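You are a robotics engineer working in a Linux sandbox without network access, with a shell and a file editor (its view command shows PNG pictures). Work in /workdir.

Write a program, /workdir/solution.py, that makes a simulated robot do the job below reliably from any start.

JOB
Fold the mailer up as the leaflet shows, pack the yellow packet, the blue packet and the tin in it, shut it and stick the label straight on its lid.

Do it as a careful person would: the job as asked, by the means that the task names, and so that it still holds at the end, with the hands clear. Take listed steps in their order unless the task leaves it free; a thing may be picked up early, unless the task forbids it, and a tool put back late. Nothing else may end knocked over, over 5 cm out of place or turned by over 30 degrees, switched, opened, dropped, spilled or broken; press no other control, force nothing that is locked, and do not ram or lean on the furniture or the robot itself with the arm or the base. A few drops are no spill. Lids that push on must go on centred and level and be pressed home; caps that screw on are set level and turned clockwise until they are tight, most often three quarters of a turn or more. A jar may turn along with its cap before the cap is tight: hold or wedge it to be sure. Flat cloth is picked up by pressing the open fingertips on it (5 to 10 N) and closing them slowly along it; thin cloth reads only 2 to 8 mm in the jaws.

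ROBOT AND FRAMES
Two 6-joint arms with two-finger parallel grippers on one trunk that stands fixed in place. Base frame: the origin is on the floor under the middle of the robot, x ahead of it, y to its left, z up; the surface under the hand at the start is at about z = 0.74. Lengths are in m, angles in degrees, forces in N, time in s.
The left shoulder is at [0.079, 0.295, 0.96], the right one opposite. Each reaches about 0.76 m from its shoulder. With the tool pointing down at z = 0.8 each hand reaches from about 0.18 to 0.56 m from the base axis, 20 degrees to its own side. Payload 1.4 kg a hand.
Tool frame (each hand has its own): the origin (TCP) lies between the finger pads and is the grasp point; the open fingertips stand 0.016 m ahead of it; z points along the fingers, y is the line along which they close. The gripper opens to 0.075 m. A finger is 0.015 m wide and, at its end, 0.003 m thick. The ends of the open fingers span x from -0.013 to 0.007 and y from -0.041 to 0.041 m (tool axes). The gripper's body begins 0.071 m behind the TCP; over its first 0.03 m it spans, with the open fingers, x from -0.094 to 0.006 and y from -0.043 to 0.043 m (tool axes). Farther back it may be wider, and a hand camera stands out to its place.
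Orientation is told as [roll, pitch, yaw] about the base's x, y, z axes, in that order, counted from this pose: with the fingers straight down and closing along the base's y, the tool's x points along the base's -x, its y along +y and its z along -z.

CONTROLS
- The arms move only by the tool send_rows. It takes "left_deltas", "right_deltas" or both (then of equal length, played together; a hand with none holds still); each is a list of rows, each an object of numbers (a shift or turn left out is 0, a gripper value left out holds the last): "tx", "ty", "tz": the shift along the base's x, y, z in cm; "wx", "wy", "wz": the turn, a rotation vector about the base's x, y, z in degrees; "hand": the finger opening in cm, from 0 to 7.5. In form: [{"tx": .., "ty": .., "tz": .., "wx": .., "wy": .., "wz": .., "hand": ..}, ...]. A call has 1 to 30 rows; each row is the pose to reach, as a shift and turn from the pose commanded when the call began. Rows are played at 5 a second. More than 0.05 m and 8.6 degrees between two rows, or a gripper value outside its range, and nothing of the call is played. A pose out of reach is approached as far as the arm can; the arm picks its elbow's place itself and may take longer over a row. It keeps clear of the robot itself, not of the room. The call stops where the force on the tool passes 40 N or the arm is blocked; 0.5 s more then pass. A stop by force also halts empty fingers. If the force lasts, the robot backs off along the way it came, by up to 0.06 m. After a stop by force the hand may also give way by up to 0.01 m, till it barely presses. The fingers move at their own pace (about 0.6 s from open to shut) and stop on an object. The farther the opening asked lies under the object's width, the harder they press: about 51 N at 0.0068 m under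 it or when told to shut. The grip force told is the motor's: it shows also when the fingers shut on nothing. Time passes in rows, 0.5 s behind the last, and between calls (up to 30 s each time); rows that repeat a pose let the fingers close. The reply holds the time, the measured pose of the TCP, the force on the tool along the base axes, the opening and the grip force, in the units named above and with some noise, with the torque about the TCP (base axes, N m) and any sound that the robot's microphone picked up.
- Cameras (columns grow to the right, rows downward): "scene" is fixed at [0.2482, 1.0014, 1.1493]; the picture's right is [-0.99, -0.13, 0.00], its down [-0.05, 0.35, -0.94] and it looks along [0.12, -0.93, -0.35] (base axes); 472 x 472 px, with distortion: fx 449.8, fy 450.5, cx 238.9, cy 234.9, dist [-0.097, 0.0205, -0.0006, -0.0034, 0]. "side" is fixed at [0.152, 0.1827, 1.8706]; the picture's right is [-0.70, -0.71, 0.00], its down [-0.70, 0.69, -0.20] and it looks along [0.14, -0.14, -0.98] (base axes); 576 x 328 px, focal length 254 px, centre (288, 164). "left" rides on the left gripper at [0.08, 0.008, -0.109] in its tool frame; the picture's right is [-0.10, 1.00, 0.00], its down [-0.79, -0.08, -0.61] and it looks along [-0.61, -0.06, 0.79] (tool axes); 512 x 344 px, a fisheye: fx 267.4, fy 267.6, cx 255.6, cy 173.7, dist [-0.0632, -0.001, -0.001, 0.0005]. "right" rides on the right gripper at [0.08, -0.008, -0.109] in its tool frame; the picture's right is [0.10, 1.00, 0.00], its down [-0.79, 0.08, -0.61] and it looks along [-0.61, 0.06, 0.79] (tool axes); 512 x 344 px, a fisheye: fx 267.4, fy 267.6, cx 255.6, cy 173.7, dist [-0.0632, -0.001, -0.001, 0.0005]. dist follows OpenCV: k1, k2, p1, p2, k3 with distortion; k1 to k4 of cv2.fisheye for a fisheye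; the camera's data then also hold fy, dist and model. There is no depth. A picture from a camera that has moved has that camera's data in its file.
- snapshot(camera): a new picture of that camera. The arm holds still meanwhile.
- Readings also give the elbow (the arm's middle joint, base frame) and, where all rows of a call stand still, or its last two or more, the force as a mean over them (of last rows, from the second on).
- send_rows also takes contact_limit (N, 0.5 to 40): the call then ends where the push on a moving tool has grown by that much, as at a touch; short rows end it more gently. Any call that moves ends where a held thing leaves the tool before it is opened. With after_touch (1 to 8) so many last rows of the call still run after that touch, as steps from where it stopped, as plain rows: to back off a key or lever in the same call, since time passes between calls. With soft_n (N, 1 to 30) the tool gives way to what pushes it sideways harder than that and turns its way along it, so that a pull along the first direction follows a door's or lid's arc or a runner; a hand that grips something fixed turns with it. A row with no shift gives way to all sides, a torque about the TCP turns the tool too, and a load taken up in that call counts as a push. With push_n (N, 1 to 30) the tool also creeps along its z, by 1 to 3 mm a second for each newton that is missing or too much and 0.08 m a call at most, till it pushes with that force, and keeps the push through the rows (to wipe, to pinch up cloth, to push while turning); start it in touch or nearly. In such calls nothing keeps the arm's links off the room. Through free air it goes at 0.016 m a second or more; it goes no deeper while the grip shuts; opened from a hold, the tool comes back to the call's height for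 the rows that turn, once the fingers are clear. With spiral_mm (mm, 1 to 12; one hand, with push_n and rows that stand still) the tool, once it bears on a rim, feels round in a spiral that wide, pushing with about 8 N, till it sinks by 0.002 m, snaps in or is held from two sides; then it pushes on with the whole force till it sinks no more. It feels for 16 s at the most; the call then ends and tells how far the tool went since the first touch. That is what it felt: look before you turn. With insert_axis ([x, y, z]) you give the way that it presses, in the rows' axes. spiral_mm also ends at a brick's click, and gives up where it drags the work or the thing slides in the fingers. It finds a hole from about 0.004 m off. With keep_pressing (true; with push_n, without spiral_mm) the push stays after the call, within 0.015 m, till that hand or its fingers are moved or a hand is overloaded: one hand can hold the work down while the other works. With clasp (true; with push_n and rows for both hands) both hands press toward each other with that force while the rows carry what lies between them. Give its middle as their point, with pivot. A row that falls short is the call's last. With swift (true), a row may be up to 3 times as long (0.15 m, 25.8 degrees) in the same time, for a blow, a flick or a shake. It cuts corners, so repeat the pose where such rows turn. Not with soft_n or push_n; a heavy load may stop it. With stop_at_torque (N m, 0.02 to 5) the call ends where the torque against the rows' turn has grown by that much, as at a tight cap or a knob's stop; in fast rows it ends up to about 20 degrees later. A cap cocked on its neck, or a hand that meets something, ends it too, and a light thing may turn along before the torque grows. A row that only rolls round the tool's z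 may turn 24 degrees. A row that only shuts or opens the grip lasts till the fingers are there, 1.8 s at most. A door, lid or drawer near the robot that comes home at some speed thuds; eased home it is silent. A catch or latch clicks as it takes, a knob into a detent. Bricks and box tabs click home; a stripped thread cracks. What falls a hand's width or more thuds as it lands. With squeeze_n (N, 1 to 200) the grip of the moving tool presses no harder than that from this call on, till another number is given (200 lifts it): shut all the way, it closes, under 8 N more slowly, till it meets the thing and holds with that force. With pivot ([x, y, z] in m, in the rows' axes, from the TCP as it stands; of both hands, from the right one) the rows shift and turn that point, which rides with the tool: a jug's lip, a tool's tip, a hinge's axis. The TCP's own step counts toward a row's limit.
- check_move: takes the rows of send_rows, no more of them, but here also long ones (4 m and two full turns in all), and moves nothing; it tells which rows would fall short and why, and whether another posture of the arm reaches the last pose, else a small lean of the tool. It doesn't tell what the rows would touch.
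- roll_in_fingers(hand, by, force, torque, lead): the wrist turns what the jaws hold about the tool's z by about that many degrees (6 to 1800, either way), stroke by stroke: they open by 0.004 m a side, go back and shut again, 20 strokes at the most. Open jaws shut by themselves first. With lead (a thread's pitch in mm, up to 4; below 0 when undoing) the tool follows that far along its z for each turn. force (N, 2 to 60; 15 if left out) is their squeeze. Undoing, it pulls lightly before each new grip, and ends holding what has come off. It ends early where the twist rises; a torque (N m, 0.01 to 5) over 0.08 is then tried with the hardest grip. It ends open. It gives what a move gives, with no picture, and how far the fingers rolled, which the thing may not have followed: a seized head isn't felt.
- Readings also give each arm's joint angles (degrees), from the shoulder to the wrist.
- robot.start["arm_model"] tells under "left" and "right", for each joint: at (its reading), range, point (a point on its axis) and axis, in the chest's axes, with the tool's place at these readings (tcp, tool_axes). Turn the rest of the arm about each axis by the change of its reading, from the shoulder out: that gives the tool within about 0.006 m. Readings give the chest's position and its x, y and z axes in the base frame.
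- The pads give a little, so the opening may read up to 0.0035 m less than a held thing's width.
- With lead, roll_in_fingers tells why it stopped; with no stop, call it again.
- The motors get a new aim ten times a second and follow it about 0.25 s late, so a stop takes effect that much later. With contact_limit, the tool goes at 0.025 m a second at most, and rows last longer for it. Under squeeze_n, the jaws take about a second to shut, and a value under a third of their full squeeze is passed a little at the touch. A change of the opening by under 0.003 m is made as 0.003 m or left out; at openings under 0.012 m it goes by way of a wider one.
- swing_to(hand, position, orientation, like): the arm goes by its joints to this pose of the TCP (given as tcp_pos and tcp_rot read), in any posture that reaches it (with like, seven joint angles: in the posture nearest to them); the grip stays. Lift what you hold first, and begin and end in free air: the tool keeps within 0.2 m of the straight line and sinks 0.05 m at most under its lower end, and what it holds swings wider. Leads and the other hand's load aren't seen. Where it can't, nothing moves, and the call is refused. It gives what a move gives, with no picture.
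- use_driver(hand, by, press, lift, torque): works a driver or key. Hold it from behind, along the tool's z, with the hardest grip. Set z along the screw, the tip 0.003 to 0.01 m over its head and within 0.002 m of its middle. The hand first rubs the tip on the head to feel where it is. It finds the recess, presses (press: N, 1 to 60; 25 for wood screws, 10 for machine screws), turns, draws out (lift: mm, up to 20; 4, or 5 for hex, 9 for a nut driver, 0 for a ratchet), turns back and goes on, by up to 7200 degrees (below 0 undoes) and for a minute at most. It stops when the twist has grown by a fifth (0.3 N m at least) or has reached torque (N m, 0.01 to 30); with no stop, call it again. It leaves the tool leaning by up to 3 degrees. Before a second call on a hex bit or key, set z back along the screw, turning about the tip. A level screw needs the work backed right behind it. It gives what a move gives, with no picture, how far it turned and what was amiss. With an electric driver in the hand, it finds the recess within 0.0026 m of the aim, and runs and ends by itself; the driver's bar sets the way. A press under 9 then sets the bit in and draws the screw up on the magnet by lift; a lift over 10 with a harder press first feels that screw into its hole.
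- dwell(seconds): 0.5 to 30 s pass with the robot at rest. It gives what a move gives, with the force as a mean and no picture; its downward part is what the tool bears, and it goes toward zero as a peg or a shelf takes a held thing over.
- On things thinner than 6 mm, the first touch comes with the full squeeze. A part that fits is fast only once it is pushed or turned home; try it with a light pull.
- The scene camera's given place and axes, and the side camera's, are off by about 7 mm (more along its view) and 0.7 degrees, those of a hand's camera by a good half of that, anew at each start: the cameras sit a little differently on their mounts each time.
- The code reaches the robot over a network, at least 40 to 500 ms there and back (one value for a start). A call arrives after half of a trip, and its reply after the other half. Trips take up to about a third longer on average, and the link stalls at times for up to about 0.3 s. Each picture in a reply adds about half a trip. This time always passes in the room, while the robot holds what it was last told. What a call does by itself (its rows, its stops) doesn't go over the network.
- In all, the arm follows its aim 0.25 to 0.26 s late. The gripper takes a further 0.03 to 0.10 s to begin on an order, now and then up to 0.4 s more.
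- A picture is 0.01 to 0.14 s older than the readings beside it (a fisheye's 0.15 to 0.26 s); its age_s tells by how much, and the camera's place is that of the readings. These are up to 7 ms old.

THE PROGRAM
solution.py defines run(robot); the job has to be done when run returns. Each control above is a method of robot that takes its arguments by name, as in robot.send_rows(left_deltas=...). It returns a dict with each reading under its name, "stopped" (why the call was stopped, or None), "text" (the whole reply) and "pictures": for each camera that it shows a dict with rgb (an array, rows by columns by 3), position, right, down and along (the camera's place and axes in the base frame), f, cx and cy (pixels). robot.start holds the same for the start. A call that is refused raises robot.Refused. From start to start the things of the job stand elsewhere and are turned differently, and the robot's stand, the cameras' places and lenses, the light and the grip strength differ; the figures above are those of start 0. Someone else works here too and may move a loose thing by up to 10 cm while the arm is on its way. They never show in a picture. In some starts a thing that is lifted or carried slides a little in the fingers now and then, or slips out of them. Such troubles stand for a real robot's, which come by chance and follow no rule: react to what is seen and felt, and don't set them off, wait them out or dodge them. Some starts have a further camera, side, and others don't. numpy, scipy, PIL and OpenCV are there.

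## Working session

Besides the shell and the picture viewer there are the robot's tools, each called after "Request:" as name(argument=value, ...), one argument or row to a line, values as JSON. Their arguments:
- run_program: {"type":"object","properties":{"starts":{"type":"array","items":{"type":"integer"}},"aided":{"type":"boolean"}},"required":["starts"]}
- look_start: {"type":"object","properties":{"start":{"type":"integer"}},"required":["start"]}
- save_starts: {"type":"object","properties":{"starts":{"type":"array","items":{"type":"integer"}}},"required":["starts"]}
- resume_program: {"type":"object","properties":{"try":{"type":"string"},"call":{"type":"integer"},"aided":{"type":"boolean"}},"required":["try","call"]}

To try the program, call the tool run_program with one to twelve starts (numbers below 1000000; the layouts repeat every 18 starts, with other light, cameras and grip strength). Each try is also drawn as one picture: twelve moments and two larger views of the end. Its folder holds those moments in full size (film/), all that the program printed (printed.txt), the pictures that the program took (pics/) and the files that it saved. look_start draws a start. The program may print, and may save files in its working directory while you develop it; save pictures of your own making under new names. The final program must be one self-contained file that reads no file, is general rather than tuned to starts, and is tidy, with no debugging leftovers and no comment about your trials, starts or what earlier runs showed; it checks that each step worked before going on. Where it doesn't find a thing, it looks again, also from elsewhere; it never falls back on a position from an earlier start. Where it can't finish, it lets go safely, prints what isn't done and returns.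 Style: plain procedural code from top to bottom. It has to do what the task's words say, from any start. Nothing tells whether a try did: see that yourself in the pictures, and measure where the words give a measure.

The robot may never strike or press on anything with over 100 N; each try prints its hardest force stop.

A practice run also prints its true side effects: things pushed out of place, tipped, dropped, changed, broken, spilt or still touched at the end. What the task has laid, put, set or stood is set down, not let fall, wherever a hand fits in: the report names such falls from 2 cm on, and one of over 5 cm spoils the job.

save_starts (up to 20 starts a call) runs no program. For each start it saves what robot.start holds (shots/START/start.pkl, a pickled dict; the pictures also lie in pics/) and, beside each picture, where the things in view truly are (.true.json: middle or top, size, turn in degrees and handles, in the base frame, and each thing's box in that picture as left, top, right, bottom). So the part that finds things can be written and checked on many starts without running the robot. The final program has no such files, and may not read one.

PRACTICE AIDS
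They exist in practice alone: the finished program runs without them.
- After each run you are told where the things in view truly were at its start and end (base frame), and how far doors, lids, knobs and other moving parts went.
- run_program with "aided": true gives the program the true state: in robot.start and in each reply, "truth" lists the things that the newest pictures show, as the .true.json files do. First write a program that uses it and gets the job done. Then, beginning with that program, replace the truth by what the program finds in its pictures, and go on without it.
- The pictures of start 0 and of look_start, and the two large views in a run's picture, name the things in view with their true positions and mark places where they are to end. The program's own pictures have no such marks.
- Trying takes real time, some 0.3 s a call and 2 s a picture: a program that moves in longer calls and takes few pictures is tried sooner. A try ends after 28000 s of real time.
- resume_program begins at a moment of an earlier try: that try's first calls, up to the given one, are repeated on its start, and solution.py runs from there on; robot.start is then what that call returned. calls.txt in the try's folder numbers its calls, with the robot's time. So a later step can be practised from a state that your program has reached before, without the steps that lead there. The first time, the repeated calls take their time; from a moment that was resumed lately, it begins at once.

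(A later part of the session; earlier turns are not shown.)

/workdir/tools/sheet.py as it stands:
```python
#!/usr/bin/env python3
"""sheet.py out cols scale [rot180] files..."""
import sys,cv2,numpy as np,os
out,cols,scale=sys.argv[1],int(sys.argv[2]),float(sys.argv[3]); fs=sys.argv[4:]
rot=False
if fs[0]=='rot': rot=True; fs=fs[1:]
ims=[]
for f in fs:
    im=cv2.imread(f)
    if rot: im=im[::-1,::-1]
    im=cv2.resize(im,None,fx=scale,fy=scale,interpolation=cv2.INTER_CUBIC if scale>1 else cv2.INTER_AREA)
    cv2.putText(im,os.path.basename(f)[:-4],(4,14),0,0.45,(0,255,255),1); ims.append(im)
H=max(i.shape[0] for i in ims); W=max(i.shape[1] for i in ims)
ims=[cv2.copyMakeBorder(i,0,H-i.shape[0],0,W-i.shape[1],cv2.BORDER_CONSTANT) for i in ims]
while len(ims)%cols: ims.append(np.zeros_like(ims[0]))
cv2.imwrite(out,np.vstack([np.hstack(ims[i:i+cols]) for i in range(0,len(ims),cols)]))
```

View /workdir/runs/087_start243/film.png

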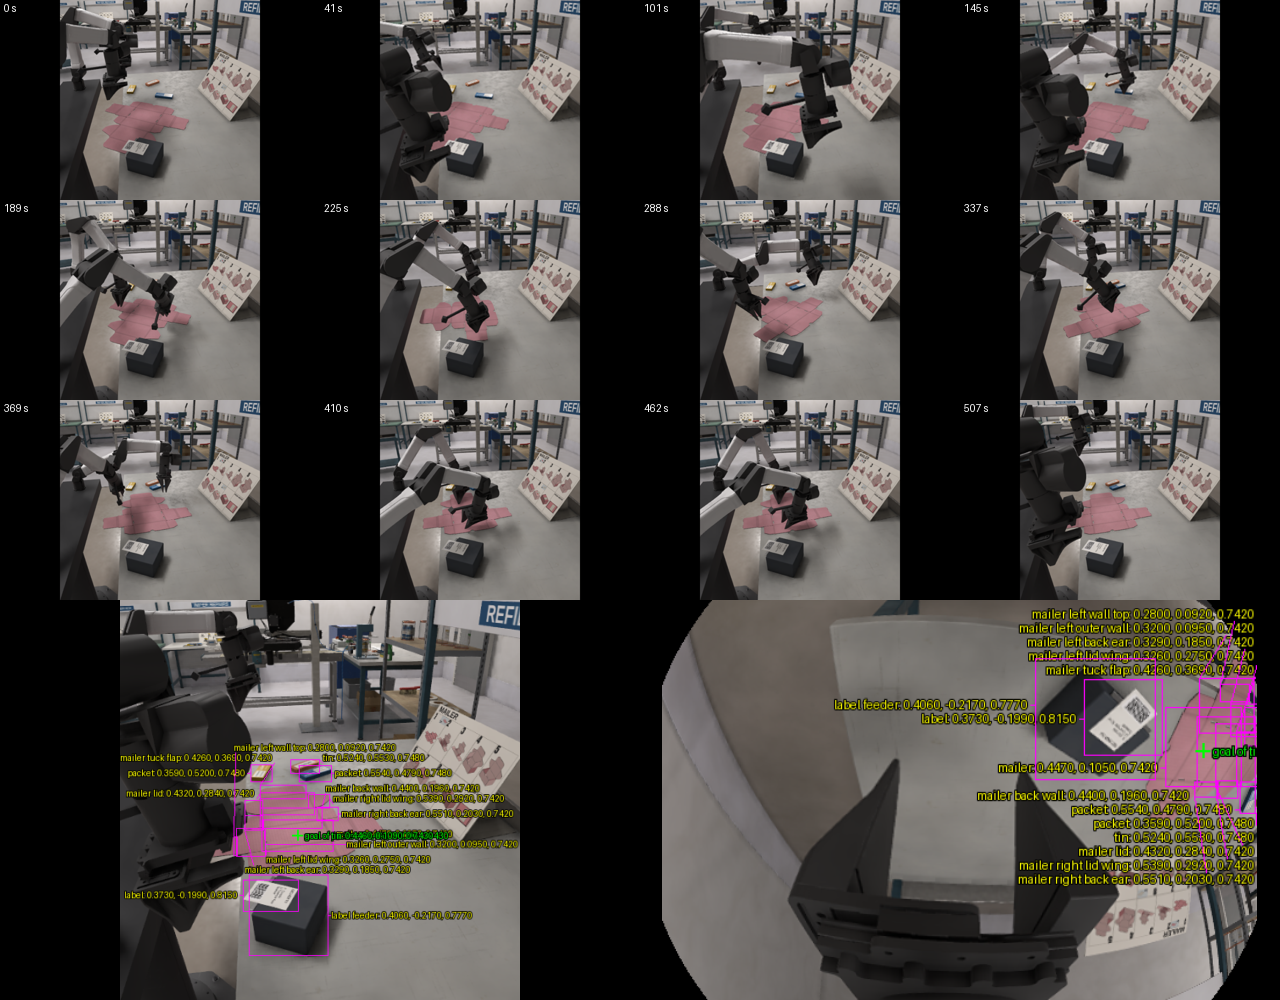

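```bash
cd /workdir; sed -n 1,175p src/d_fold.py
```

```text
# ---------------------------------------------------------------- folding the walls

def on_panel(panel, x, y):
    """Where a point of the flat blank is now."""
    return apply(folded(S["angles"])[panel], (x / 1000, y / 1000, CARD / 2)) * 1000


def press(hand, x, y, R, load, z=4.0):
    """Set the shut fingertips down from above and press with the given force."""
    use_tip(hand)
    go(hand, at((x, y, z + 7), R), 0, step=0.02, rest=0)
    go(hand, [at((x, y, z), R), (at((x, y, z), R), pushing(*load))], step=0.003)


def let_up(hand, height, step=0.02):
    T = S["aim"][hand]
    go(hand, [T, shifted(T, UP * height / 1000)], step=step, rest=0)


def scoop(hand, x, y, heading, sg):
    """Get the rear finger under a flat edge: lift it by friction, then swing the fingertip's other corner under it."""
    corner = np.array([-7, -20 * sg, 16.0])
    ahead = np.array([cosd(heading), sind(heading), 0])
    use_tip(hand, corner)

    def place(forward, z, yaw, tilt, swing, push=0, down=0):
        R = lean(heading + sg * yaw, tilt, 90 * sg) @ turn((0, 1, 0), -swing)
        return at(edge + ahead * forward + UP * z, R, corner), pushing(*(ahead * push - UP * down))

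    for yaw, tilt, push in 2 * ((9, 16, 3.5), (6, 12, 4.2), (13, 20, 3.5), (9, 10, 3.2)):
        level, edge = (yaw, tilt, -5 - yaw * tilt / 57), np.array([x, y, 0.0])
        travel(hand, place(-9, 30, *level)[0], 40)
        locate()
        go(hand, place(-9, 8, *level), step=0.02, rest=0)
        go(hand, [place(-9, 0, *level), place(-9, 0, *level, down=1.5)], step=0.003)
        edge[2] = tip_place(hand)[2]
        go(hand, place(0, 0, *level, push, 1.5), step=0.003)
        sh(hand, "against")  #DBG
        edge += ahead * ((tip_place(hand) - edge) @ ahead)
        go(hand, [place(0, 0, *level, push), place(0, 12, *level, push)], step=0.006)
        go(hand, place(0, 12, yaw, tilt, 22, push), twist=4)
        sh(hand, "swung")  #DBG
        if (tip_place(hand) - edge) @ ahead < 5:
            under = [place(0, 12, 0, 30, 22, push), place(4, 12, 0, 50, 22, 2), place(18, 14, 0, 50, 20)]
            go(hand, under, step=0.006, rest=0)
            return
        go(hand, place(-8, 24, yaw, tilt, 0), rest=0)
    raise Failed("no finger got under the card")


def arc(hinge, out, radius, angles, R, tip=TIP, push=0.0):
    """Waypoints that take a fingertip round a level hinge, pressing the way it goes."""
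    hinge, out = np.array(hinge, float), np.array([*out, 0.0])
    return [(at(hinge + radius * (out * cosd(a) + UP * sind(a)), R, tip),
             pushing(*(push * (UP * cosd(a) - out * sind(a))))) for a in angles]


BASE_HOLD = lean(-70, 35, -90)


def raise_front():
    """Lift the front wall while the left hand holds the blank down; it springs back about half way."""
    x, hinge, out, hold = -28, (-28, -54, 1.4), (0, -1), BASE_HOLD
    travel("left", at((x, 150, 60), hold), 0, rest=0)
    press("left", x, 150, hold, (0, -1, -11))
    scoop("right", x, -126, 90, 1)
    R, pad = lean(90, 55, 90), (0, -20, 16)
    use_tip("right", pad)
    go("right", at((x, -105, 10), R, pad), step=0.006)
    let_up("left", 30)
    go("left", at((x, 5, 32), hold), rest=0)
    go("left", at((x, 5, 14), hold), step=0.008, rest=0)
    move({"left": [at((x, 5, 4), hold), (at((x, 5, 4), hold), pushing(0, -1.5, -12))],
          "right": [(at((x, -105, 10), R, pad), pushing(0, 0.5, 2))]}, step=0.003, rest=0)
    sh("right", "held")  #DBG
    go("right", arc(hinge, out, 52, range(30, 91, 15), R, pad, 3), step=0.012)
    sh("right", "up")  #DBG
    go("right", arc(hinge, out, 52, [70, 50, 35], R, pad), step=0.02, rest=0)
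    draw_back("right", 45)
    let_up("left", 12)
    expect({"front": 38})
    return S["angles"]["front"] > 22


def pin_front():
    """Fold the front wall far over, and keep it there with the right hand."""
    x, hinge, out, R = -10, (-10, -54, 1.4), (0, -1), lean(90, 55, 90)
    press("left", -28, 42, BASE_HOLD, (0, -1, -10))
    use_tip("right")
    go("right", [at((x, -130, 24), R), at((x, -106, 20), R)], 0, step=0.015, rest=0)
    R = lean(90, 48, 90)
    path = arc(hinge, out, 52, [30, 50], R) + arc(hinge, out, 52, range(70, 151, 20), R, push=2.5)
    go("right", path, step=0.015, rest=0)
    go("right", (S["aim"]["right"], pushing(0, 1.5, -6.5)))
    sh("right", "over")  #DBG
    let_up("left", 90)
    sh("right", "done")  #DBG
    S["angles"].update({"left front ear": -10, "right front ear": -10})
    expect({"front": 141})
    if S["angles"]["front"] > 120:
        return True
    go("right", [at((x, -10, 100), R), at((x, -140, 100), R)], step=0.02)
    return False


def raise_back():
    """Lift the back wall by the far end of the lid."""
    x, hinge, out = 0, (0, 54, 1.4), (0, 1)
    travel("left", at((x, 304, 90), lean(-90, 20, -90)), 40, rest=0)
    scoop("left", x, 297.5, -90, -1)
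    R, pad = lean(-77, 52, -90), (0, 20, 16)
    use_tip("left", pad)
    go("left", arc(hinge, out, 220, range(12, 113, 10), R, pad, 0.7), step=0.03)
    sh("left", "up")  #DBG
    go("left", arc(hinge, out, 220, [97, 82, 67], R, pad) + arc(hinge, out, 275, [60], R, pad))
    sh("left", "off")  #DBG
    expect({"back": 45})
    return S["angles"]["back"] > 28


# The back wall's angle and the push on it; the right fingertip's Y, Z and tilt once it moves, and its push.
OVERFOLD = ((55, 0, 0, 0, 0, 0), (75, 1, 0, 0, 0, 0), (95, 2.5, 0, 0, 0, 0), (110, 2.5, -13, 28, 58, (2, -4)),
            (125, 2.5, -16, 27, 62, (2, -3)), (132, 2.5, -45, 27, 62, (1.5, -1)), (140, 3, -58, 22, 64, (0.5, 0)),
            (146, 8, -63, 20, 64, (0, 0)))


def overfold_back():
    """Fold the back wall far over while the right hand makes way, then let both walls spring up."""
    x, hinge, out, R = 0, (0, 54, 1.4), (0, 1), lean(-80, 60, -90)
    use_tip("left")
    go("left", [at((x, 265, 180), lean(-80, 46, -90)), at((x, 232, 70), R), at((x, 170, 28), R)], 0, rest=0)
    go("left", at((x, 105, 26), R), step=0.02)
    sh("left", "behind")  #DBG
    pin = [(S["aim"]["right"], S["push"]["right"])]
    for a, push, y, z, tilt, load in OVERFOLD:
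        T = arc(hinge, out, 55, [a], lean(-80, np.interp(a, [50, 110], [60, 42]), -90))[0][0]
        dip = np.interp(a, [55, 140, 146], [-20, 68, 85])
        pin = [(at((-10, y, z), lean(90, tilt, 90)), pushing(0, *load))] if tilt else pin
        move({"left": [(T, pushing(0, -push * cosd(dip), -push * sind(dip)))], "right": pin}, step=0.012)
    sh("left", "over")  #DBG
    S["reply"] = S["robot"].dwell(seconds=10)
    sh("left", "over")  #DBG
    R = lean(-80, 45, -90)
    go("left", arc(hinge, out, 58, [140, 120, 100, 80, 60], R), step=0.015, rest=0)
    draw_back("left", 60)
    draw_back("right", 40)
    sh("left", "done")  #DBG
    S["angles"].update({"left front ear": 0, "right front ear": 0})
    expect({"front": 85, "back": 80})
    if min(S["angles"]["front"], S["angles"]["back"]) < 60:
        raise Failed("the front and back walls do not stay up")


def fold_long_walls():
    """Both walls are bent well past square, since a crease springs back."""
    repeat(raise_front, "the front wall could not be raised")
    repeat(pin_front, "the front wall could not be folded over")
    checkpoint("front")  #DBG
    repeat(raise_back, "the back wall could not be raised")
    overfold_back()


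def holds_card(hand):
    return 1.2 < width(hand) < 4.5


def hold_front(hand):
    """Take the front wall by its faces, leaning away from the other side."""
    x, tilt = (-42, 28) if hand == "left" else (34, 45)
    use_tip(hand)
    for _ in range(3):
        grasp = at((x, on_panel("front", 0, -106)[1], 52), lean(90 + 90 * SIDE[hand], tilt), (0, 0, 0))
        above = shifted(backed(grasp, 20), UP * 0.06)
```

```bash
cd /workdir; ls runs/087_start243/pics | grep png | tail -45 | tr '\n' ' '; ls runs/087_start243/film; sed -n 1,339p src/c_table.py | sed -n 190,339p
```

```text
223_left.png 224_right.png 225_scene.png 227_left.png 228_right.png 229_scene.png 236_left.png 237_right.png 238_scene.png 240_left.png 241_right.png 242_scene.png 249_left.png 250_right.png 251_scene.png 253_left.png 254_right.png 255_scene.png 263_left.png 264_right.png 265_scene.png 270_left.png 271_right.png 272_scene.png 280_left.png 281_right.png 282_scene.png 290_left.png 291_right.png 292_scene.png 300_left.png 301_right.png 302_scene.png 310_left.png 311_right.png 312_scene.png 320_left.png 321_right.png 322_scene.png 330_left.png 331_right.png 332_scene.png 340_left.png 341_right.png 342_scene.png 00_0s.png
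01_41s.png
02_101s.png
03_145s.png
04_189s.png
05_225s.png
06_288s.png
07_337s.png
08_369s.png
09_410s.png
10_462s.png
11_507s.png
            if can_grasp(place, tilt) and way_to_grasp(place):
                return place
    raise Failed(f"no room to put the {name} aside")


def clear_goods():
    """Put aside what lies where the blank will be turned, and bring nearer what is hard to reach."""
    put = dict.fromkeys(HUES, np.eye(4))
    for _ in range(9):
        names = [name for name, place in S["goods"].items()
                 if gap(place, put[name])[0] > 0.02 and not (out_of_the_way(place) and way_to_grasp(place))]
        if not names:
            return glide("left", parked("left"), OPEN)
        name, tilt = pick_good(sorted(names, key=lambda name: np.linalg.norm(S["goods"][name][:2, 3] - (0.36, 0.56))))
        place = parking_place(name, tilt)
        above = shifted(good_grasp(place, tilt), UP * 0.035)
        glide("left", above)
        if holds_good():
            set_down(good_grasp(place, tilt))
            go("left", above, rest=0)
            S["goods"][name] = put[name] = place
        search_goods([name])
    raise Failed("the goods could not be put aside")


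# ---------------------------------------------------------------- turning the flat blank

# Pairs of opposite edges by which the blank can be clasped: a point on each, and the way into the card from the first.
CLASPS = [((-x, y), (x, y), 0) for x, y in ((137.5, -86), (137.5, 86), (143.5, 188), (241.5, 0), (75, 256))]
CLASPS += [((x, -126), (x, 297.5), 90) for x in (-42, 42, -22, 22)]
CLASPS = [(a + (way,), b + (way + 180,))[::order] for a, b, way in CLASPS for order in (1, -1)]
MIDDLE = pose(p=(0, 0.045, 0))
CLASP_OPENING = 16


def clasp_pose(hand, box, edge, roll, out=0, z=0):
    """One fingertip on the card; the other, a little lower but clear of the table, against its edge."""
    x, y, way = edge
    inward = box[:3, :3] @ (cosd(way), sind(way), 0)
    along = cross(UP, inward)
    point = apply(box, (x / 1000, y / 1000, 0))
    far, heading = radial(hand, point)
    tilt = np.clip(np.interp(far, (0.38, 0.6), (6, 55)) * (along @ (cosd(heading), sind(heading), 0)), -40, 40)
    R = turn(along, -5.4) @ axes(along * sind(tilt) - UP * cosd(tilt), along * roll)
    pad = (-1, -np.sign(R[:, 1] @ inward) * CLASP_OPENING / 2, 16)
    return tool(point * 1000 - inward * out + UP * (z + 1.2 + 6 * abs(sind(tilt))), R, pad)


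def plan_stroke(goal, slipped):
    """How to clasp the blank, not by holds that have slipped, and the places it can then be led through to the goal."""
    start, end = flat(S["box"] @ MIDDLE), flat(goal @ MIDDLE)
    end[2] = start[2] + wrap(end[2] - start[2])
    turning = np.r_[end[:2], start[2]]
    way = [*np.linspace(start, turning, int(np.linalg.norm(turning - start) / 0.015) + 1, endpoint=False),
           *np.linspace(turning, end, int(abs(end - start)[2] / 5) + 2)]
    way = [on_table(*place) @ inv(MIDDLE) for place in way]

    def fits(box, holds, z=0):
        poses = [clasp_pose(hand, box, *hold, 0, z) for hand, hold in zip(HANDS, holds)]
        within = (can_reach(hand, T, margin) and apply(T, TIP / 1000)[0] > nearest for hand, T in zip(HANDS, poses))
        return all(within) and apart(*poses) > 0.07

    best = (None, [])
    for nearest, margin in product(S["edge"] - np.arange(0.02, 0.12, 0.03), (8, 3)):
        for edges, rolls in product(CLASPS, product((1, -1), repeat=2)):
            holds = list(zip(edges, rolls))
            if holds not in slipped and fits(way[0], holds, 50):
                count = next((i for i, box in enumerate(way) if not fits(box, holds)), len(way))
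                best = max(best, (dict(zip(HANDS, holds)), way[:count]), key=lambda plan: len(plan[1]))
        if len(best[1]) >= min(5, len(way)):
            break
    if len(best[1]) < 2:
        if slipped:
            return plan_stroke(goal, slipped[1:])
        raise Failed("the blank cannot be turned from where it lies")
    return best


def find_blank():
    """Locate the flat blank; if it is not where it was, search the table, then also with the hands out of the way."""
    for attempt in range(3):
        if locate():
            return
        if attempt:
            move({hand: glide_path(hand, parked(hand)) for hand in HANDS}, dict.fromkeys(HANDS, OPEN), rest=4)
        S["box"] = search_blank([look("scene"), look("left"), look("right")])[0]
    if not locate():
        raise Failed("the blank is not to be seen")


def clasped(holds, boxes, out, z, inward=0, down=0):
    """Both hands' waypoints on the blank at these places, pressing inward and down."""
    return {hand: [(clasp_pose(hand, box, edge, roll, out, z),
                    box[:3, :3] @ (inward * cosd(edge[2]), inward * sind(edge[2]), -down)) for box in boxes]
            for hand, (edge, roll) in holds.items()}


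def turn_blank():
    """Bring the blank to the working area, with its lid to the left."""
    goal, slipped = on_table(*S["work"], 5) @ inv(MIDDLE), []
    for _ in range(14):
        if gap(S["box"], goal)[0] < 0.022 and gap(S["box"], goal)[1] < 6:
            return
        holds, way = plan_stroke(goal, slipped)
        print("#DBG stroke", np.round(flat(way[0]), 3), np.round(flat(way[-1]), 3), holds)
        for hand in HANDS:
            use_tip(hand)
        above = clasped(holds, way[:1], 8, 50)
        move({hand: glide_path(hand, above[hand][0][0]) for hand in HANDS}, dict.fromkeys(HANDS, CLASP_OPENING), rest=4)
        find_blank()
        if gap(S["box"], way[0])[0] > 0.012 or gap(S["box"], way[0])[1] > 5:
            continue
        move(clasped(holds, [S["box"]], 8, 8), step=0.02, rest=0)
        move(clasped(holds, [S["box"]], 8, 0, 0, 3), step=0.003)
        sh("left", "landed")  #DBG
        sh("right", "landed")  #DBG
        move(clasped(holds, [S["box"]], 0, 0, 2.5, 3), step=0.003)
        sh("left", "clasped")  #DBG
        sh("right", "clasped")  #DBG
        for i in range(1, len(way), 5):
            move(clasped(holds, way[i:i + 5], 0, 0, 2.5, 3), step=0.009, rest=1)
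            S["box"] = way[i:i + 5][-1]
            sh("left", "led")  #DBG
            sh("right", "led")  #DBG
            if max(gap(S["aim"][hand], true_pose(hand))[0] for hand in HANDS) > 0.02:
                break
        move(clasped(holds, [S["box"]], 4, 0, 0, 1), step=0.004, rest=0)
        move({hand: [shifted(true_pose(hand), UP * z) for z in (0.01, 0.1)] for hand in HANDS}, step=0.02, rest=4)
        find_blank()
        rims = [apply(box, RIM) for box in (way[0], S["box"], way[-1])]
        if np.linalg.norm(rims[2] - rims[1]) > 0.5 * np.linalg.norm(rims[2] - rims[0]):
            print("#DBG slipped")
            slipped.append(list(holds.values()))
    raise Failed("the blank could not be turned")


def choose_work_area():
    """The table reaches at least as near as the things on it; it is free as far as the blank, or for its length."""
    nearest = [apply(place, GOOD_RIM)[:, 0].min() for place in S["goods"].values()]
    S["edge"] = min(*nearest, S["feeder"][0, 3] - 0.03, S["box"][0, 3] - 0.085, (S["box"] @ MIDDLE)[0, 3] - 0.1, 0.35)
    farthest = max(apply(S["box"], RIM)[:, 0].max(), np.interp(S["edge"], (0.27, 0.31), (0.635, 0.7)))
    S["work"] = np.array([min(farthest, 0.7) - 0.26, np.clip(S["feeder"][1, 3] + 0.37, 0.1, 0.16)])


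def set_out():
    """Find the label and the goods, and choose where to work."""
    search_label()
    glide("right", parked("right"))
    search_goods(HUES)
    choose_work_area()
```

```bash
cd /workdir; P=runs/087_start243/pics; python3 tools/sheet.py tmp/a.png 3 1.0 $P/254_right.png $P/253_left.png $P/255_scene.png $P/264_right.png $P/271_right.png $P/281_right.png $P/341_right.png $P/340_left.png $P/342_scene.png; sed -n 235,268p runs/087_start243/calls.txt
```

```text
235 365.5 s send_rows
236 366.7 s send_rows
237 368.9 s send_rows
238 368.9 s snapshot
239 369.0 s snapshot
240 369.1 s snapshot
241 374.1 s send_rows
242 375.3 s send_rows
243 377.6 s send_rows
244 383.4 s send_rows
245 383.5 s snapshot
246 383.6 s snapshot
247 383.6 s snapshot
248 384.8 s send_rows
249 386.6 s send_rows
250 388.3 s send_rows
251 390.5 s send_rows
252 393.1 s send_rows
253 394.4 s send_rows
254 396.0 s send_rows
255 396.1 s snapshot
256 396.1 s snapshot
257 396.2 s snapshot
258 397.4 s send_rows
259 399.3 s send_rows
260 401.0 s send_rows
261 403.2 s send_rows
262 405.8 s send_rows
263 407.1 s send_rows
264 409.6 s send_rows
265 409.6 s snapshot
266 409.7 s snapshot
267 409.8 s snapshot
268 410.9 s send_rows
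```

View /workdir/tmp/a.png

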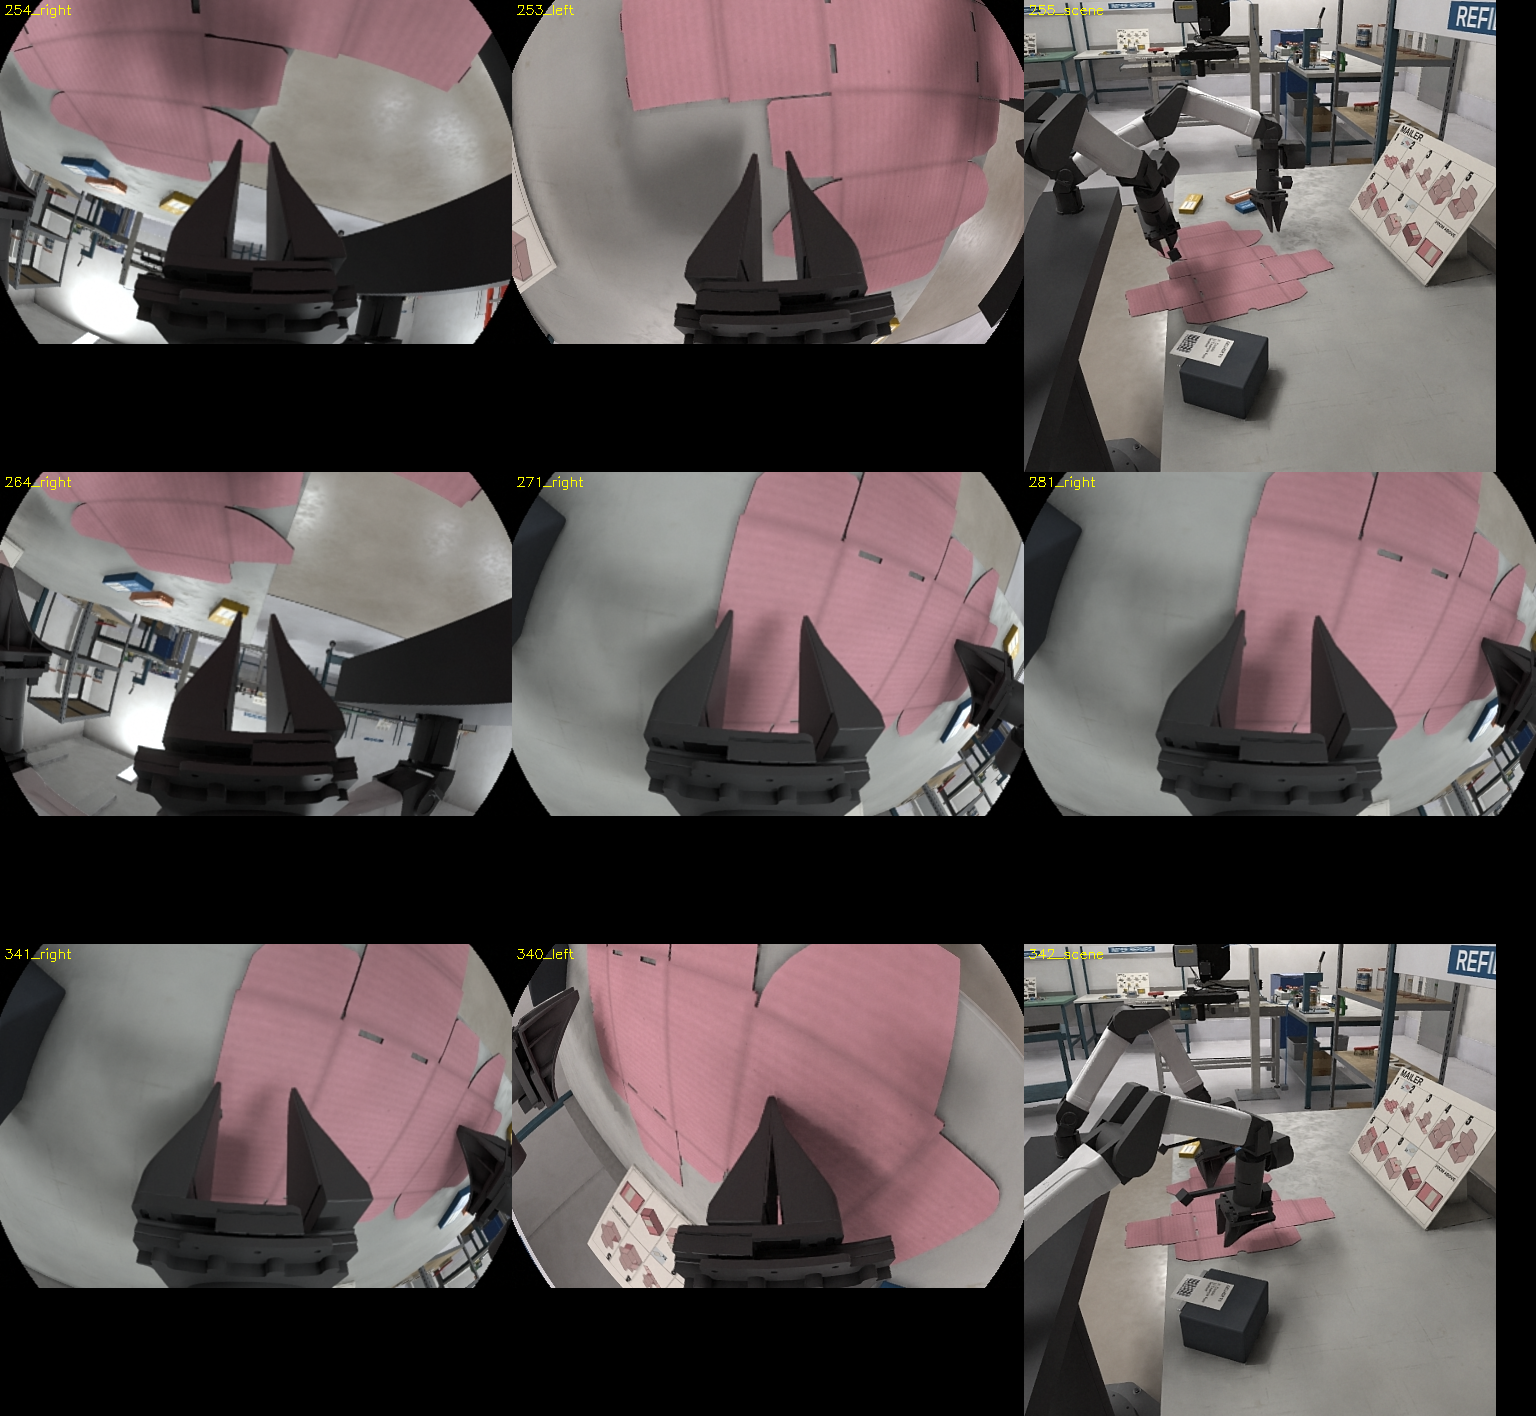

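```bash
cd /workdir; ls runs/087_start238/pics | grep png | tail -32 | tr '\n' ' '; tail -90 runs/087_start238/calls.txt | awk '{printf "%s:%s:%s ", $1,$2,substr($4,1,4)}'
```

```text
515_scene.png 521_left.png 522_right.png 523_scene.png 526_left.png 527_right.png 528_scene.png 534_left.png 535_right.png 536_scene.png 546_left.png 547_right.png 548_scene.png 555_left.png 556_right.png 557_scene.png 560_right.png 566_left.png 567_right.png 568_scene.png 571_right.png 579_right.png 581_right.png 590_right.png 592_right.png 600_right.png 602_right.png 611_right.png 613_right.png 621_right.png 623_right.png 632_right.png 513:890.4:snap 514:890.6:snap 515:890.8:snap 516:892.2:send 517:893.2:send 518:895.1:send 519:897.7:send 520:901.1:send 521:902.7:send 522:902.8:snap 523:903.0:snap 524:903.2:snap 525:910.0:send 526:911.5:send 527:911.6:snap 528:914.6:send 529:917.5:send 530:918.9:send 531:923.5:send 532:925.5:send 533:925.6:snap 534:925.8:snap 535:926.0:snap 536:930.1:send 537:934.5:send 538:934.6:snap 539:937.4:send 540:940.6:send 541:943.2:send 542:949.8:send 543:952.0:send 544:954.0:send 545:957.9:send 546:958.0:snap 547:960.5:send 548:960.6:snap 549:963.7:send 550:967.0:send 551:969.6:send 552:975.7:send 553:978.0:send 554:980.0:send 555:983.8:send 556:983.9:snap 557:986.6:send 558:986.7:snap 559:989.9:send 560:993.1:send 561:995.7:send 562:1002.3:send 563:1004.5:send 564:1006.6:send 565:1010.4:send 566:1010.5:snap 567:1013.2:send 568:1013.3:snap 569:1016.4:send 570:1019.6:send 571:1022.3:send 572:1028.6:send 573:1030.8:send 574:1032.9:send 575:1036.7:send 576:1036.8:snap 577:1039.5:send 578:1039.6:snap 579:1042.8:send 580:1046.0:send 581:1048.6:send 582:1054.9:send 583:1057.2:send 584:1059.2:send 585:1063.0:send 586:1063.1:snap 587:1065.8:send 588:1065.9:snap 589:1069.1:send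 590:1072.3:send 591:1074.9:send 592:1081.2:send 593:1083.4:send 594:1085.4:send 595:1089.2:send 596:1089.4:snap 597:1090.7:send 598:1092.1:send 599:1093.9:send 600:1095.1:send 601:1096.5:send 602:1101.2:send 
```

```bash
cd /workdir; grep -n "def find_label" -A95 src/c_see.py; cat src/dbg.py | sed -n 60,115p
```

```text
252:def find_label(view):
253-    """The label's place on its feeder, if the picture shows it."""
254-    patches = [(rectangle(58, -19, 95), -1), (rectangle(30, -19, 45), 2)]
255-    middle, reach, cell, yaws = (0.42, -0.3), 0.42, 0.004, np.arange(0, 360, 6)
256-    for _ in range(2):
257-        grid = plane(middle, reach, cell, LABEL_HEIGHT)
258-        level = 0.6 * np.percentile(view["light"], 70)
259-        above_fingers = view["light"][:int(view["cy"])]
260-        evidence = np.clip(3 * np.log((sample(above_fingers, project(view, grid), level) + 1) / level), -1, 1)
261-        place, share = match(evidence, grid, patches, yaws)
262-        middle, reach, cell, yaws = place[:2, 3], 0.13, 0.0008, flat(place)[2] + np.arange(-7, 7.1, 0.5)
263-    return shifted(place, UP * LABEL_HEIGHT) if share > 0.75 else None
264-
265-
266-def fit_label(view, place):
267-    """The label's exact place from its three edges on the dark feeder; None if they are not there."""
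268-    points, tangents = along_edges(rectangle(30, -45, 45), 0.003)
269-    points, tangents = (np.c_[v, np.zeros(len(v))][points[:, 1] > -0.017] for v in (points, tangents))
270-    for reach in (30, 15, 6, 3):
271-        camera = inv(place) @ view["pose"]
272-        pixels, normals = image_normals(view, points, tangents, np.cross(tangents, UP), camera)
273-        steps = np.arange(-reach - 2, reach + 2.1, 0.25)
274-        light = sample(view["light"], pixels[:, None] + normals[:, None] * steps[:, None])
275-        drop = light[:, :-16] - light[:, 16:]
276-        good = drop.max(1) > 0.5 * np.percentile(light, 90)
277-        target = pixels + normals * steps[8:-8][drop.argmax(1), None]
278-
279-        def misfit(x):
280-            errors = ((project(view, points, inv(nudge(x)) @ camera) - target) * normals).sum(1)
281-            return np.r_[errors[good], x[[0, 1, 5]] * 300]
282-
283-        fit = least_squares(misfit, np.zeros(6), loss="cauchy", f_scale=reach / 3, x_scale=0.01)
284-        place = place @ nudge(fit.x)
285-    print("#DBG fit_label", (abs(fit.fun[:-3]) < 1.2).sum() / len(points), apply(inv(S["feeder"]), place[:3, 3]) * 1000)
286-    if (abs(fit.fun[:-3]) < 1.2).sum() < 0.85 * len(points):
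287-        return None
288-    return pose(turn(UP, flat(place)[2]), place[:3, 3])
289-
290-
291-def find_stuck_label(view):
292-    """The label's x, y and yaw on the shut lid, if the picture shows it there."""
293-    grid = plane(S["box"][:2, 3], 0.12, 0.001, LABEL_HEIGHT)
294-    plain = np.clip((0.17 - sample(view["pink"], project(view, grid), 1)) * 12, -1, 1)
295-    patches = [(rectangle(44, -45, 45), -1), (rectangle(30, -45, 45), 1)]
296-    place, share = match(plain, grid, patches, flat(S["box"])[2] + np.arange(-20, 20.1, 1))
297-    print("#DBG stuck", share, flat(inv(S["box"]) @ place))
298-    return flat(inv(S["box"]) @ place) if share > 0.6 else None
    return np.array(r[0]) if r else np.full(3,np.nan)
def guard(mm=25):
    m=[x for x in S['truth'] if x['name']=='mailer']; b=S['box']; sync()
    if m and (m[0]['tilt']>6 or gap(b,S['box'])[0]>mm/1000): raise Failed('box moved')
def tnames(): return {x['name']:x for x in S.get('truth') or []}
def dbg_place(name,place):
    c=[x for x in S.get('truth') or [] if x['name']==name.split()[-1]]
    if not c: print('see',name,np.round(flat(place),3)); return
    t=min(c,key=lambda x:np.hypot(*(place[:2,3]-x['centre'][:2]))); T=S.get('tcorr',np.eye(4))@on_table(*t['centre'][:2],t['yaw']); d=flat(inv(T)@place)
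    print('see',name,np.round(flat(place),3),'err %.0f,%.0f,%.1f'%(d[0]*1000,d[1]*1000,wrap(2*d[2])/2))
TN={'front':'front wall','back':'back wall','tuck':'tuck flap','lid':'lid'}|{f'{h} {a}':f'{h} {b}' for h in HANDS for a,b in (('front ear','front ear'),('back ear','back ear'),('wing','lid wing'),('outer','outer wall'),('top','wall top'),('inner','inner wall'))}
def seen(views,unsure,state,doubt,share):
    import time
    tr={}
    for t in S.get('truths',[])[-len(views):]: tr.update({x['name']:x for x in t})
    S['nloc']=S.get('nloc',0)+1; m=tr.get('mailer') or tr.get('mailer inside'); e=''
    if m:
        d=flat(inv(S.get('tcorr',np.eye(4))@on_table(*m['centre'][:2],m['yaw']))@on_table(*state[:3])); e='err %.1f,%.1f,%.1f t%s'%(d[0]*1000,d[1]*1000,d[2],m.get('tilt'))
    mv=flat(inv(S['box'])@on_table(*state[:3]))
    print('LOC',S['nloc'],'t%.0f'%S['reply']['clock'],'share %.2f doubt %.1f moved %.0f,%.0f,%.0f'%(share,doubt[:2].max()*1000,mv[0]*1000,mv[1]*1000,mv[2]),e,' '.join('%s %.0f(%.0f)/%.0f'%(n,state[3+HINGES.index(n)],doubt[3+HINGES.index(n)],tr.get('mailer '+TN[n],{}).get('now',np.nan)) for n in unsure))
    pickle.dump(dict(views=[{k:v for k,v in w.items() if k not in('light','tint','pink','evidence')} for w in views],white=S['white'],box=S['box'],angles=dict(S['angles']),unsure=unsure,truth=tr,tcorr=S.get('tcorr'),state=state),open('loc%02d.pkl'%S['nloc'],'wb'))
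    if 0:
        state=state.copy(); bad=[]
        if np.hypot(*d[:2])>.006 or abs(d[2])>3 or share<.55 or doubt[:2].max()>.003: state[:3]=flat(S['tcorr']@on_table(*m['centre'][:2],m['yaw'])); bad.append('pose'); share=1; doubt=doubt*0
        for i,n in enumerate(HINGES):
            t=tr.get('mailer '+TN[n],{}).get('now')
            if t is not None and n in unsure and abs(t-state[3+i])>10: state[3+i]=t; bad.append(n)
        off=['%s %.0f/%.0f'%(n,S['angles'].get(n,0),tr['mailer '+TN[n]]['now']) for n in HINGES if n not in unsure and 'mailer '+TN[n] in tr and abs(tr['mailer '+TN[n]]['now']-S['angles'].get(n,0))>8]
        if bad or off: print('   SUBST',bad,'OFF',off)
        if m.get('tilt',0)>20: raise Failed('tipped')
    return state,doubt,share
def lab(tag):
    look('right'); t=[x for x in S.get('truth') or [] if x['name']=='label']; B=tbox()
    print('label',tag,'t%.0f w%.2f'%(S['reply']['clock'],width('right')),' '.join(f"{x['centre']} {np.round(apply(inv(B),x['centre'])*1000) if B is not None else ''} yaw {x['yaw']}/{flat(B)[2] if B is not None else 0:.0f} tilt {x['tilt']} {x['foot_top_z']}" for x in t))

def dbg_rows(rows):
    for h,r in rows.items():
        m,T=min(((spare(h,x[0]),x[0]) for x in r),key=lambda a:a[0])
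        if m<0: print('LIMIT',h,'%.0f'%m,np.round(np.degrees(ik(h,T)[0])))
def s2(h,t):
    a=[ang(h+' '+n)[0] if ang(h+' '+n) else np.nan for n in('outer wall','wall top','inner wall')]; c=np.cumsum(a); m=tnames().get('mailer')
    e=tip_place(h)-apply(inv(S['box'])@S['aim'][h],S['tip'][h])*1000
    print(t,'t%.0f w%.1f'%(S['reply']['clock'],width(h)),*a,'X%.1f z%.1f'%(90.8+cosd(c)@[73.08,6.6,73.9],1.5+sind(c)@[73.08,6.6,73.9]),'F%.0f,%.0f,%.0f'%tuple(force(h)@S['box'][:3,:3]),'e%.0f,%.0f,%.0f'%tuple(e),'|%.0f %.0f %.0f t%.0f'%(*np.array(m['centre'][:2])*1000,m['yaw'],m['tilt']) if m else '')
import builtins
def print(*a,**k):
    if __import__('os').environ.get('DRY'): return builtins.print(*a,**k)
    with open('log.txt','a') as f: builtins.print(*a,file=f,**k)
def guarded(f):
    import traceback
    try: f()
    except Exception as e: print(traceback.format_exc()[-700:]); builtins.print('FAILED',repr(e)[:150],'t',S['reply']['clock'])
def lab2(tag):
    t=[x for x in S.get('truth') or [] if x['name']=='label']; F=S['feeder']; R=inv(F)@true_pose('right'); w=width('right'); sg=np.sign(R[1,1])
    n,f=(apply(R,(0,k*sg*w/2000,.016))*1000 for k in(-1,1))
    if t and 'l0' not in S: S['l0']=on_table(*t[0]['centre'][:2],t[0]['yaw'])
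    print(tag,'t%.0f w%.1f near %.0f,%.1f,%.1f far %.0f,%.0f'%(S['reply']['clock'],w,*n,*f[1:]),*(['lab',np.round(apply(inv(S['l0']),t[0]['centre'])*1000-[0,0,75]),t[0]['yaw'],t[0]['tilt'],np.round(np.array(t[0]['foot_top_z'])*1000-815)] if t else []))
```

```bash
cd /workdir; P=runs/087_start238/pics; python3 tools/sheet.py tmp/a.png 3 1.0 $P/560_right.png $P/571_right.png $P/579_right.png $P/581_right.png $P/590_right.png $P/592_right.png $P/602_right.png $P/613_right.png $P/632_right.png; grep -h -A4 "^hover" runs/084_start*/log.txt runs/080_start*/log.txt | grep -E "^(hover|hooked|closing|off)" | cut -c1-120 | head -110
```

```text
hover t1038 w74.9 near -1,-52.0,45.2 far 21,63 lab [ 0. -0. -0.] -78.0 0 [-1.  1.]
hooked t1047 w74.9 near -0,-30.0,6.9 far 43,25 lab [-0.  4. 11.] -78.0 0 [ 0. 22.]
closing t1054 w21.3 near -1,-23.7,8.6 far -3,14 lab [ 0.  7. 13.] -78.0 0 [ 0. 26.]
off t1062 w0.4 near -4,32.4,109.4 far 33,109 lab [ 0. 35. 83.] -78.0 77 [ 39. 127.]
hover t990 w74.9 near 1,-50.0,44.3 far 23,62 lab [ 0.  0. -0.] -91.0 0 [-1.  1.]
hooked t998 w74.9 near -1,-33.9,4.7 far 39,23 lab [-0.  4. 11.] -91.0 0 [ 0. 21.]
closing t1005 w20.1 near -1,-28.3,7.1 far -9,12 lab [-0.  7. 13.] -91.0 0 [ 0. 26.]
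off t1014 w0.3 near -2,29.4,109.1 far 30,109 lab [ 0. 35. 85.] -90.0 77 [ 41. 129.]
hover t884 w74.5 near -0,-51.8,44.7 far 20,63 lab [ 0.  0. -0.] -97.0 0 [-1.  1.]
hooked t893 w74.5 near -3,-32.1,5.2 far 40,23 lab [ 1.  3. 11.] -97.0 0 [ 0. 21.]
closing t899 w21.6 near -2,-25.9,10.0 far -5,15 lab [ 0.  5. 17.] -97.0 26 [ 0. 34.]
off t907 w0.3 near -2,31.1,109.9 far 31,110 lab [ 0. 32. 91.] -97.0 77 [ 47. 135.]
hover t897 w75.0 near 1,-51.2,45.6 far 22,64 lab [ 0.  0. -0.] -102.0 0 [-1.  1.]
hooked t906 w75.0 near -1,-34.8,4.1 far 38,22 lab [ 0.  3. 10.] -102.0 0 [ 0. 20.]
closing t912 w21.1 near -2,-25.0,9.0 far -5,14 lab [-1. 22.  1.] -102.0 2 [0. 2.]
off t920 w0.0 near -3,30.5,107.1 far 31,107 lab [-1. 22.  1.] -102.0 2 [0. 2.]
hover t923 w74.8 near 1,-50.8,44.7 far 22,63 lab [-1. 22.  1.] -102.0 2 [0. 2.]
hooked t932 w75.0 near -4,-11.4,4.5 far 61,22 lab [-1. 26. 10.] -102.0 0 [ 0. 21.]
closing t938 w19.3 near -2,-5.8,9.0 far 13,14 lab [-0. 30. 13.] -103.0 0 [ 0. 26.]
off t946 w0.1 near -3,52.3,107.8 far 52,108 lab [-4. 58. 80.] -102.0 78 [ 36. 125.]
hover t1011 w75.0 near -1,-50.6,45.0 far 22,63 lab [ 0.  0. -0.] -115.0 0 [-1.  1.]
hooked t1020 w75.0 near -2,-31.7,2.6 far 41,21 lab [ 0.  4. 11.] -115.0 0 [ 0. 21.]
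closing t1027 w21.1 near -3,-24.8,7.3 far -4,13 lab [ 0.  7. 18.] -115.0 26 [ 0. 35.]
off t1035 w0.2 near -1,31.8,108.2 far 32,108 lab [ 0. 34. 89.] -115.0 77 [ 45. 133.]
hover t982 w74.8 near 2,-52.9,43.2 far 20,61 lab [-0. -0. -0.] -127.0 0 [-1.  1.]
hooked t991 w74.8 near -0,-36.3,3.3 far 36,21 lab [0. 3. 9.] -127.0 0 [ 0. 19.]
closing t998 w20.5 near 1,-32.7,7.8 far -13,12 lab [ 1.  6. 12.] -127.0 0 [ 0. 23.]
off t1007 w0.3 near -2,29.0,107.4 far 29,107 lab [-1. 37. 79.] -127.0 77 [ 35. 123.]
hover t1061 w75.0 near -0,-50.6,43.6 far 22,62 lab [ 0.  0. -0.] -107.0 0 [-1.  1.]
hooked t1072 w75.0 near -3,-31.5,2.2 far 41,20 lab [-0.  4. 10.] -107.0 0 [ 0. 20.]
closing t1079 w21.7 near -3,-25.3,5.3 far -4,10 lab [ 0.  6. 13.] -107.0 0 [ 0. 26.]
off t1088 w0.3 near -3,32.6,105.8 far 33,106 lab [-1. 36. 79.] -107.0 77 [ 35. 123.]
hover t1132 w74.8 near -0,-49.6,45.5 far 23,63 lab [ 0. -0. -0.] -78.0 0 [-1.  1.]
hooked t1142 w74.8 near -1,-32.0,4.2 far 41,22 lab [ 1.  3. 10.] -78.0 0 [ 0. 21.]
closing t1148 w19.6 near -2,-22.9,9.1 far -4,14 lab [ 0.  7. 14.] -78.0 0 [ 0. 27.]
off t1158 w0.1 near -2,33.5,109.3 far 34,109 lab [-0. 37. 79.] -78.0 77 [ 35. 123.]
hover t1152 w74.9 near -1,-50.1,44.7 far 23,63 lab [ 0.  0. -0.] -78.0 0 [-1.  1.]
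hooked t1163 w74.9 near -2,-29.9,4.6 far 43,23 lab [-0.  4. 11.] -78.0 0 [ 0. 21.]
closing t1170 w18.9 near -2,-21.6,9.2 far -3,14 lab [ 1.  8. 14.] -78.0 0 [ 0. 27.]
off t1179 w0.3 near -4,32.1,108.2 far 32,108 lab [-2. 33. 84.] -78.0 77 [ 40. 128.]
hover t1146 w74.8 near 3,-53.3,39.6 far 19,58 lab [ 0.  0. -0.] -115.0 0 [-1.  1.]
hooked t1156 w74.8 near 3,-39.9,-3.4 far 33,13 lab [-0.  1.  5.] -115.0 0 [0. 9.]
closing t1163 w19.1 near 2,-26.9,0.1 far -8,5 lab [-0.  5. 14.] -115.0 11 [ 0. 29.]
off t1172 w0.3 near 3,27.9,101.2 far 28,101 lab [ 2. 29. 89.] -114.0 77 [ 45. 133.]
hover t968 w75.0 near 0,-52.3,44.3 far 20,62 lab [-0. -0. -0.] -127.0 0 [-1.  1.]
hooked t977 w75.0 near -2,-34.0,4.3 far 39,22 lab [ 1.  4. 11.] -127.0 0 [ 0. 21.]
closing t984 w19.2 near -1,-25.9,8.0 far -7,13 lab [ 0.  8. 14.] -127.0 0 [ 0. 27.]
off t992 w0.2 near -2,29.3,109.1 far 29,109 lab [ 1. 34. 85.] -127.0 78 [ 41. 129.]
hover t940 w74.9 near -1,-49.8,44.9 far 23,63 lab [ 0.  0. -0.] -119.0 0 [-1.  1.]
hooked t949 w74.9 near -2,-34.9,5.2 far 38,22 lab [-0.  2.  9.] -119.0 0 [ 0. 18.]
closing t956 w18.5 near -2,-23.0,10.1 far -5,15 lab [ 0.  8. 14.] -118.0 0 [ 0. 27.]
off t964 w0.3 near -4,31.2,108.5 far 32,109 lab [-4. 33. 82.] -119.0 78 [ 38. 126.]
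hover t902 w75.0 near -1,-48.4,44.9 far 24,64 lab [ 0.  0. -0.] -124.0 0 [-1.  1.]
hooked t911 w75.0 near -1,-32.8,6.7 far 40,25 lab [ 1.  4. 12.] -124.0 0 [ 0. 23.]
closing t918 w20.3 near -0,-27.9,9.3 far -8,14 lab [ 1.  6. 13.] -124.0 0 [ 0. 26.]
off t926 w0.2 near -2,29.3,108.8 far 30,109 lab [-1. 35. 81.] -124.0 78 [ 37. 125.]
hover t946 w74.9 near 0,-50.6,44.1 far 22,62 lab [-0.  0. -0.] -126.0 0 [-1.  1.]
hooked t955 w74.9 near -1,-35.1,4.4 far 38,22 lab [-0.  4. 10.] -126.0 0 [ 0. 21.]
closing t962 w19.1 near -3,-26.3,8.1 far -8,13 lab [-1.  8. 14.] -126.0 0 [ 0. 27.]
off t970 w0.4 near -2,30.4,107.3 far 31,107 lab [-1. 35. 83.] -126.0 78 [ 39. 127.]
hover t958 w74.9 near 2,-50.0,44.7 far 23,63 lab [ 0.  0. -0.] -76.0 0 [-1.  1.]
hooked t966 w74.9 near -1,-33.9,3.8 far 39,21 lab [-0.  3. 10.] -76.0 0 [ 0. 19.]
closing t973 w21.5 near -1,-28.7,9.1 far -8,14 lab [-0.  6. 12.] -76.0 0 [ 0. 24.]
off t981 w0.4 near 1,32.7,110.2 far 33,110 lab [ 2. 38. 82.] -76.0 77 [ 38. 126.]
hover t900 w74.6 near 1,-51.5,44.9 far 21,63 lab [ 0.  0. -0.] -97.0 0 [-1.  1.]
hooked t909 w74.6 near -3,-31.3,4.3 far 41,22 lab [ 1.  4. 11.] -97.0 0 [ 0. 22.]
closing t916 w21.3 near -2,-25.6,8.0 far -5,13 lab [ 0.  7. 13.] -97.0 0 [ 0. 26.]
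off t924 w0.2 near -3,32.0,107.4 far 32,107 lab [-0. 34. 84.] -97.0 77 [ 40. 127.]
hover t1099 w75.0 near -0,-51.7,43.7 far 21,62 lab [ 0.  0. -0.] -97.0 0 [-1.  1.]
hooked t1109 w75.0 near -3,-34.8,4.3 far 38,21 lab [1. 2. 9.] -97.0 0 [ 0. 18.]
closing t1116 w21.1 near -3,-25.0,10.7 far -5,16 lab [ 0.  5. 17.] -97.0 26 [ 0. 35.]
off t1125 w0.1 near -3,32.2,109.6 far 32,110 lab [-1. 33. 91.] -96.0 77 [ 47. 135.]
hover t1064 w75.0 near -2,-47.9,44.0 far 25,62 lab [-0.  0. -0.] -118.0 0 [-1.  1.]
hooked t1074 w75.0 near -4,-31.4,5.5 far 41,23 lab [ 0.  4. 11.] -118.0 0 [ 0. 22.]
closing t1081 w21.4 near -2,-25.8,7.5 far -5,13 lab [ 1.  7. 14.] -118.0 0 [ 0. 27.]
off t1091 w0.1 near -4,30.9,106.8 far 31,107 lab [-2. 35. 83.] -117.0 77 [ 39. 127.]
hover t1035 w75.0 near -0,-50.9,44.2 far 22,62 lab [ 0.  0. -0.] -119.0 0 [-1.  1.]
hooked t1045 w75.0 near -4,-34.5,3.6 far 38,21 lab [ 0.  4. 11.] -119.0 0 [ 0. 21.]
closing t1052 w19.3 near -1,-26.2,8.2 far -7,13 lab [ 1. 13. 14.] -119.0 16 [ 0. 28.]
off t1062 w0.3 near -2,28.9,108.6 far 29,109 lab [ 1. 36. 79.] -120.0 78 [ 35. 123.]
hover t982 w74.9 near 2,-51.7,44.3 far 21,62 lab [ 0.  0. -0.] -112.0 0 [-1.  1.]
hooked t991 w74.9 near -2,-31.5,5.1 far 41,23 lab [ 0.  4. 11.] -112.0 0 [ 0. 22.]
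closing t998 w21.1 near -1,-27.0,7.4 far -7,12 lab [ 1.  7. 13.] -112.0 0 [ 0. 26.]
off t1006 w0.4 near -2,30.7,109.3 far 31,109 lab [-3. 34. 84.] -112.0 77 [ 40. 128.]
hover t966 w74.9 near 0,-51.3,44.6 far 21,63 lab [ 0.  0. -0.] -119.0 0 [-1.  1.]
hooked t974 w74.9 near -2,-31.9,5.9 far 41,24 lab [-0.  4. 12.] -119.0 0 [ 0. 23.]
closing t981 w19.0 near -2,-25.2,8.2 far -7,13 lab [-1.  8. 14.] -119.0 0 [ 0. 27.]
off t989 w0.3 near -3,30.7,108.7 far 31,109 lab [-1. 35. 84.] -119.0 78 [ 40. 128.]
hover t1007 w74.9 near -1,-51.6,45.8 far 21,64 lab [ 0.  0. -0.] -123.0 0 [-1.  1.]
hooked t1016 w74.9 near -5,-33.9,2.1 far 39,20 lab [ 0.  4. 11.] -123.0 0 [ 0. 21.]
closing t1023 w19.8 near -5,-26.7,4.7 far -7,9 lab [-1.  7. 14.] -123.0 0 [ 0. 27.]
off t1032 w0.3 near -6,29.3,107.3 far 30,107 lab [-2. 34. 85.] -123.0 78 [ 41. 129.]
hover t1178 w74.6 near 1,-51.8,42.9 far 21,61 lab [-0.  0. -0.] -118.0 1 [-1.  1.]
hooked t1188 w74.6 near -2,-32.2,3.9 far 40,22 lab [ 0.  4. 14.] -118.0 18 [ 1. 28.]
closing t1195 w21.8 near -3,-25.6,9.4 far -5,15 lab [ 0.  8. 17.] -118.0 13 [ 1. 33.]
off t1204 w0.3 near -3,29.3,108.4 far 30,108 lab [-0. 35. 84.] -118.0 78 [ 39. 128.]
```

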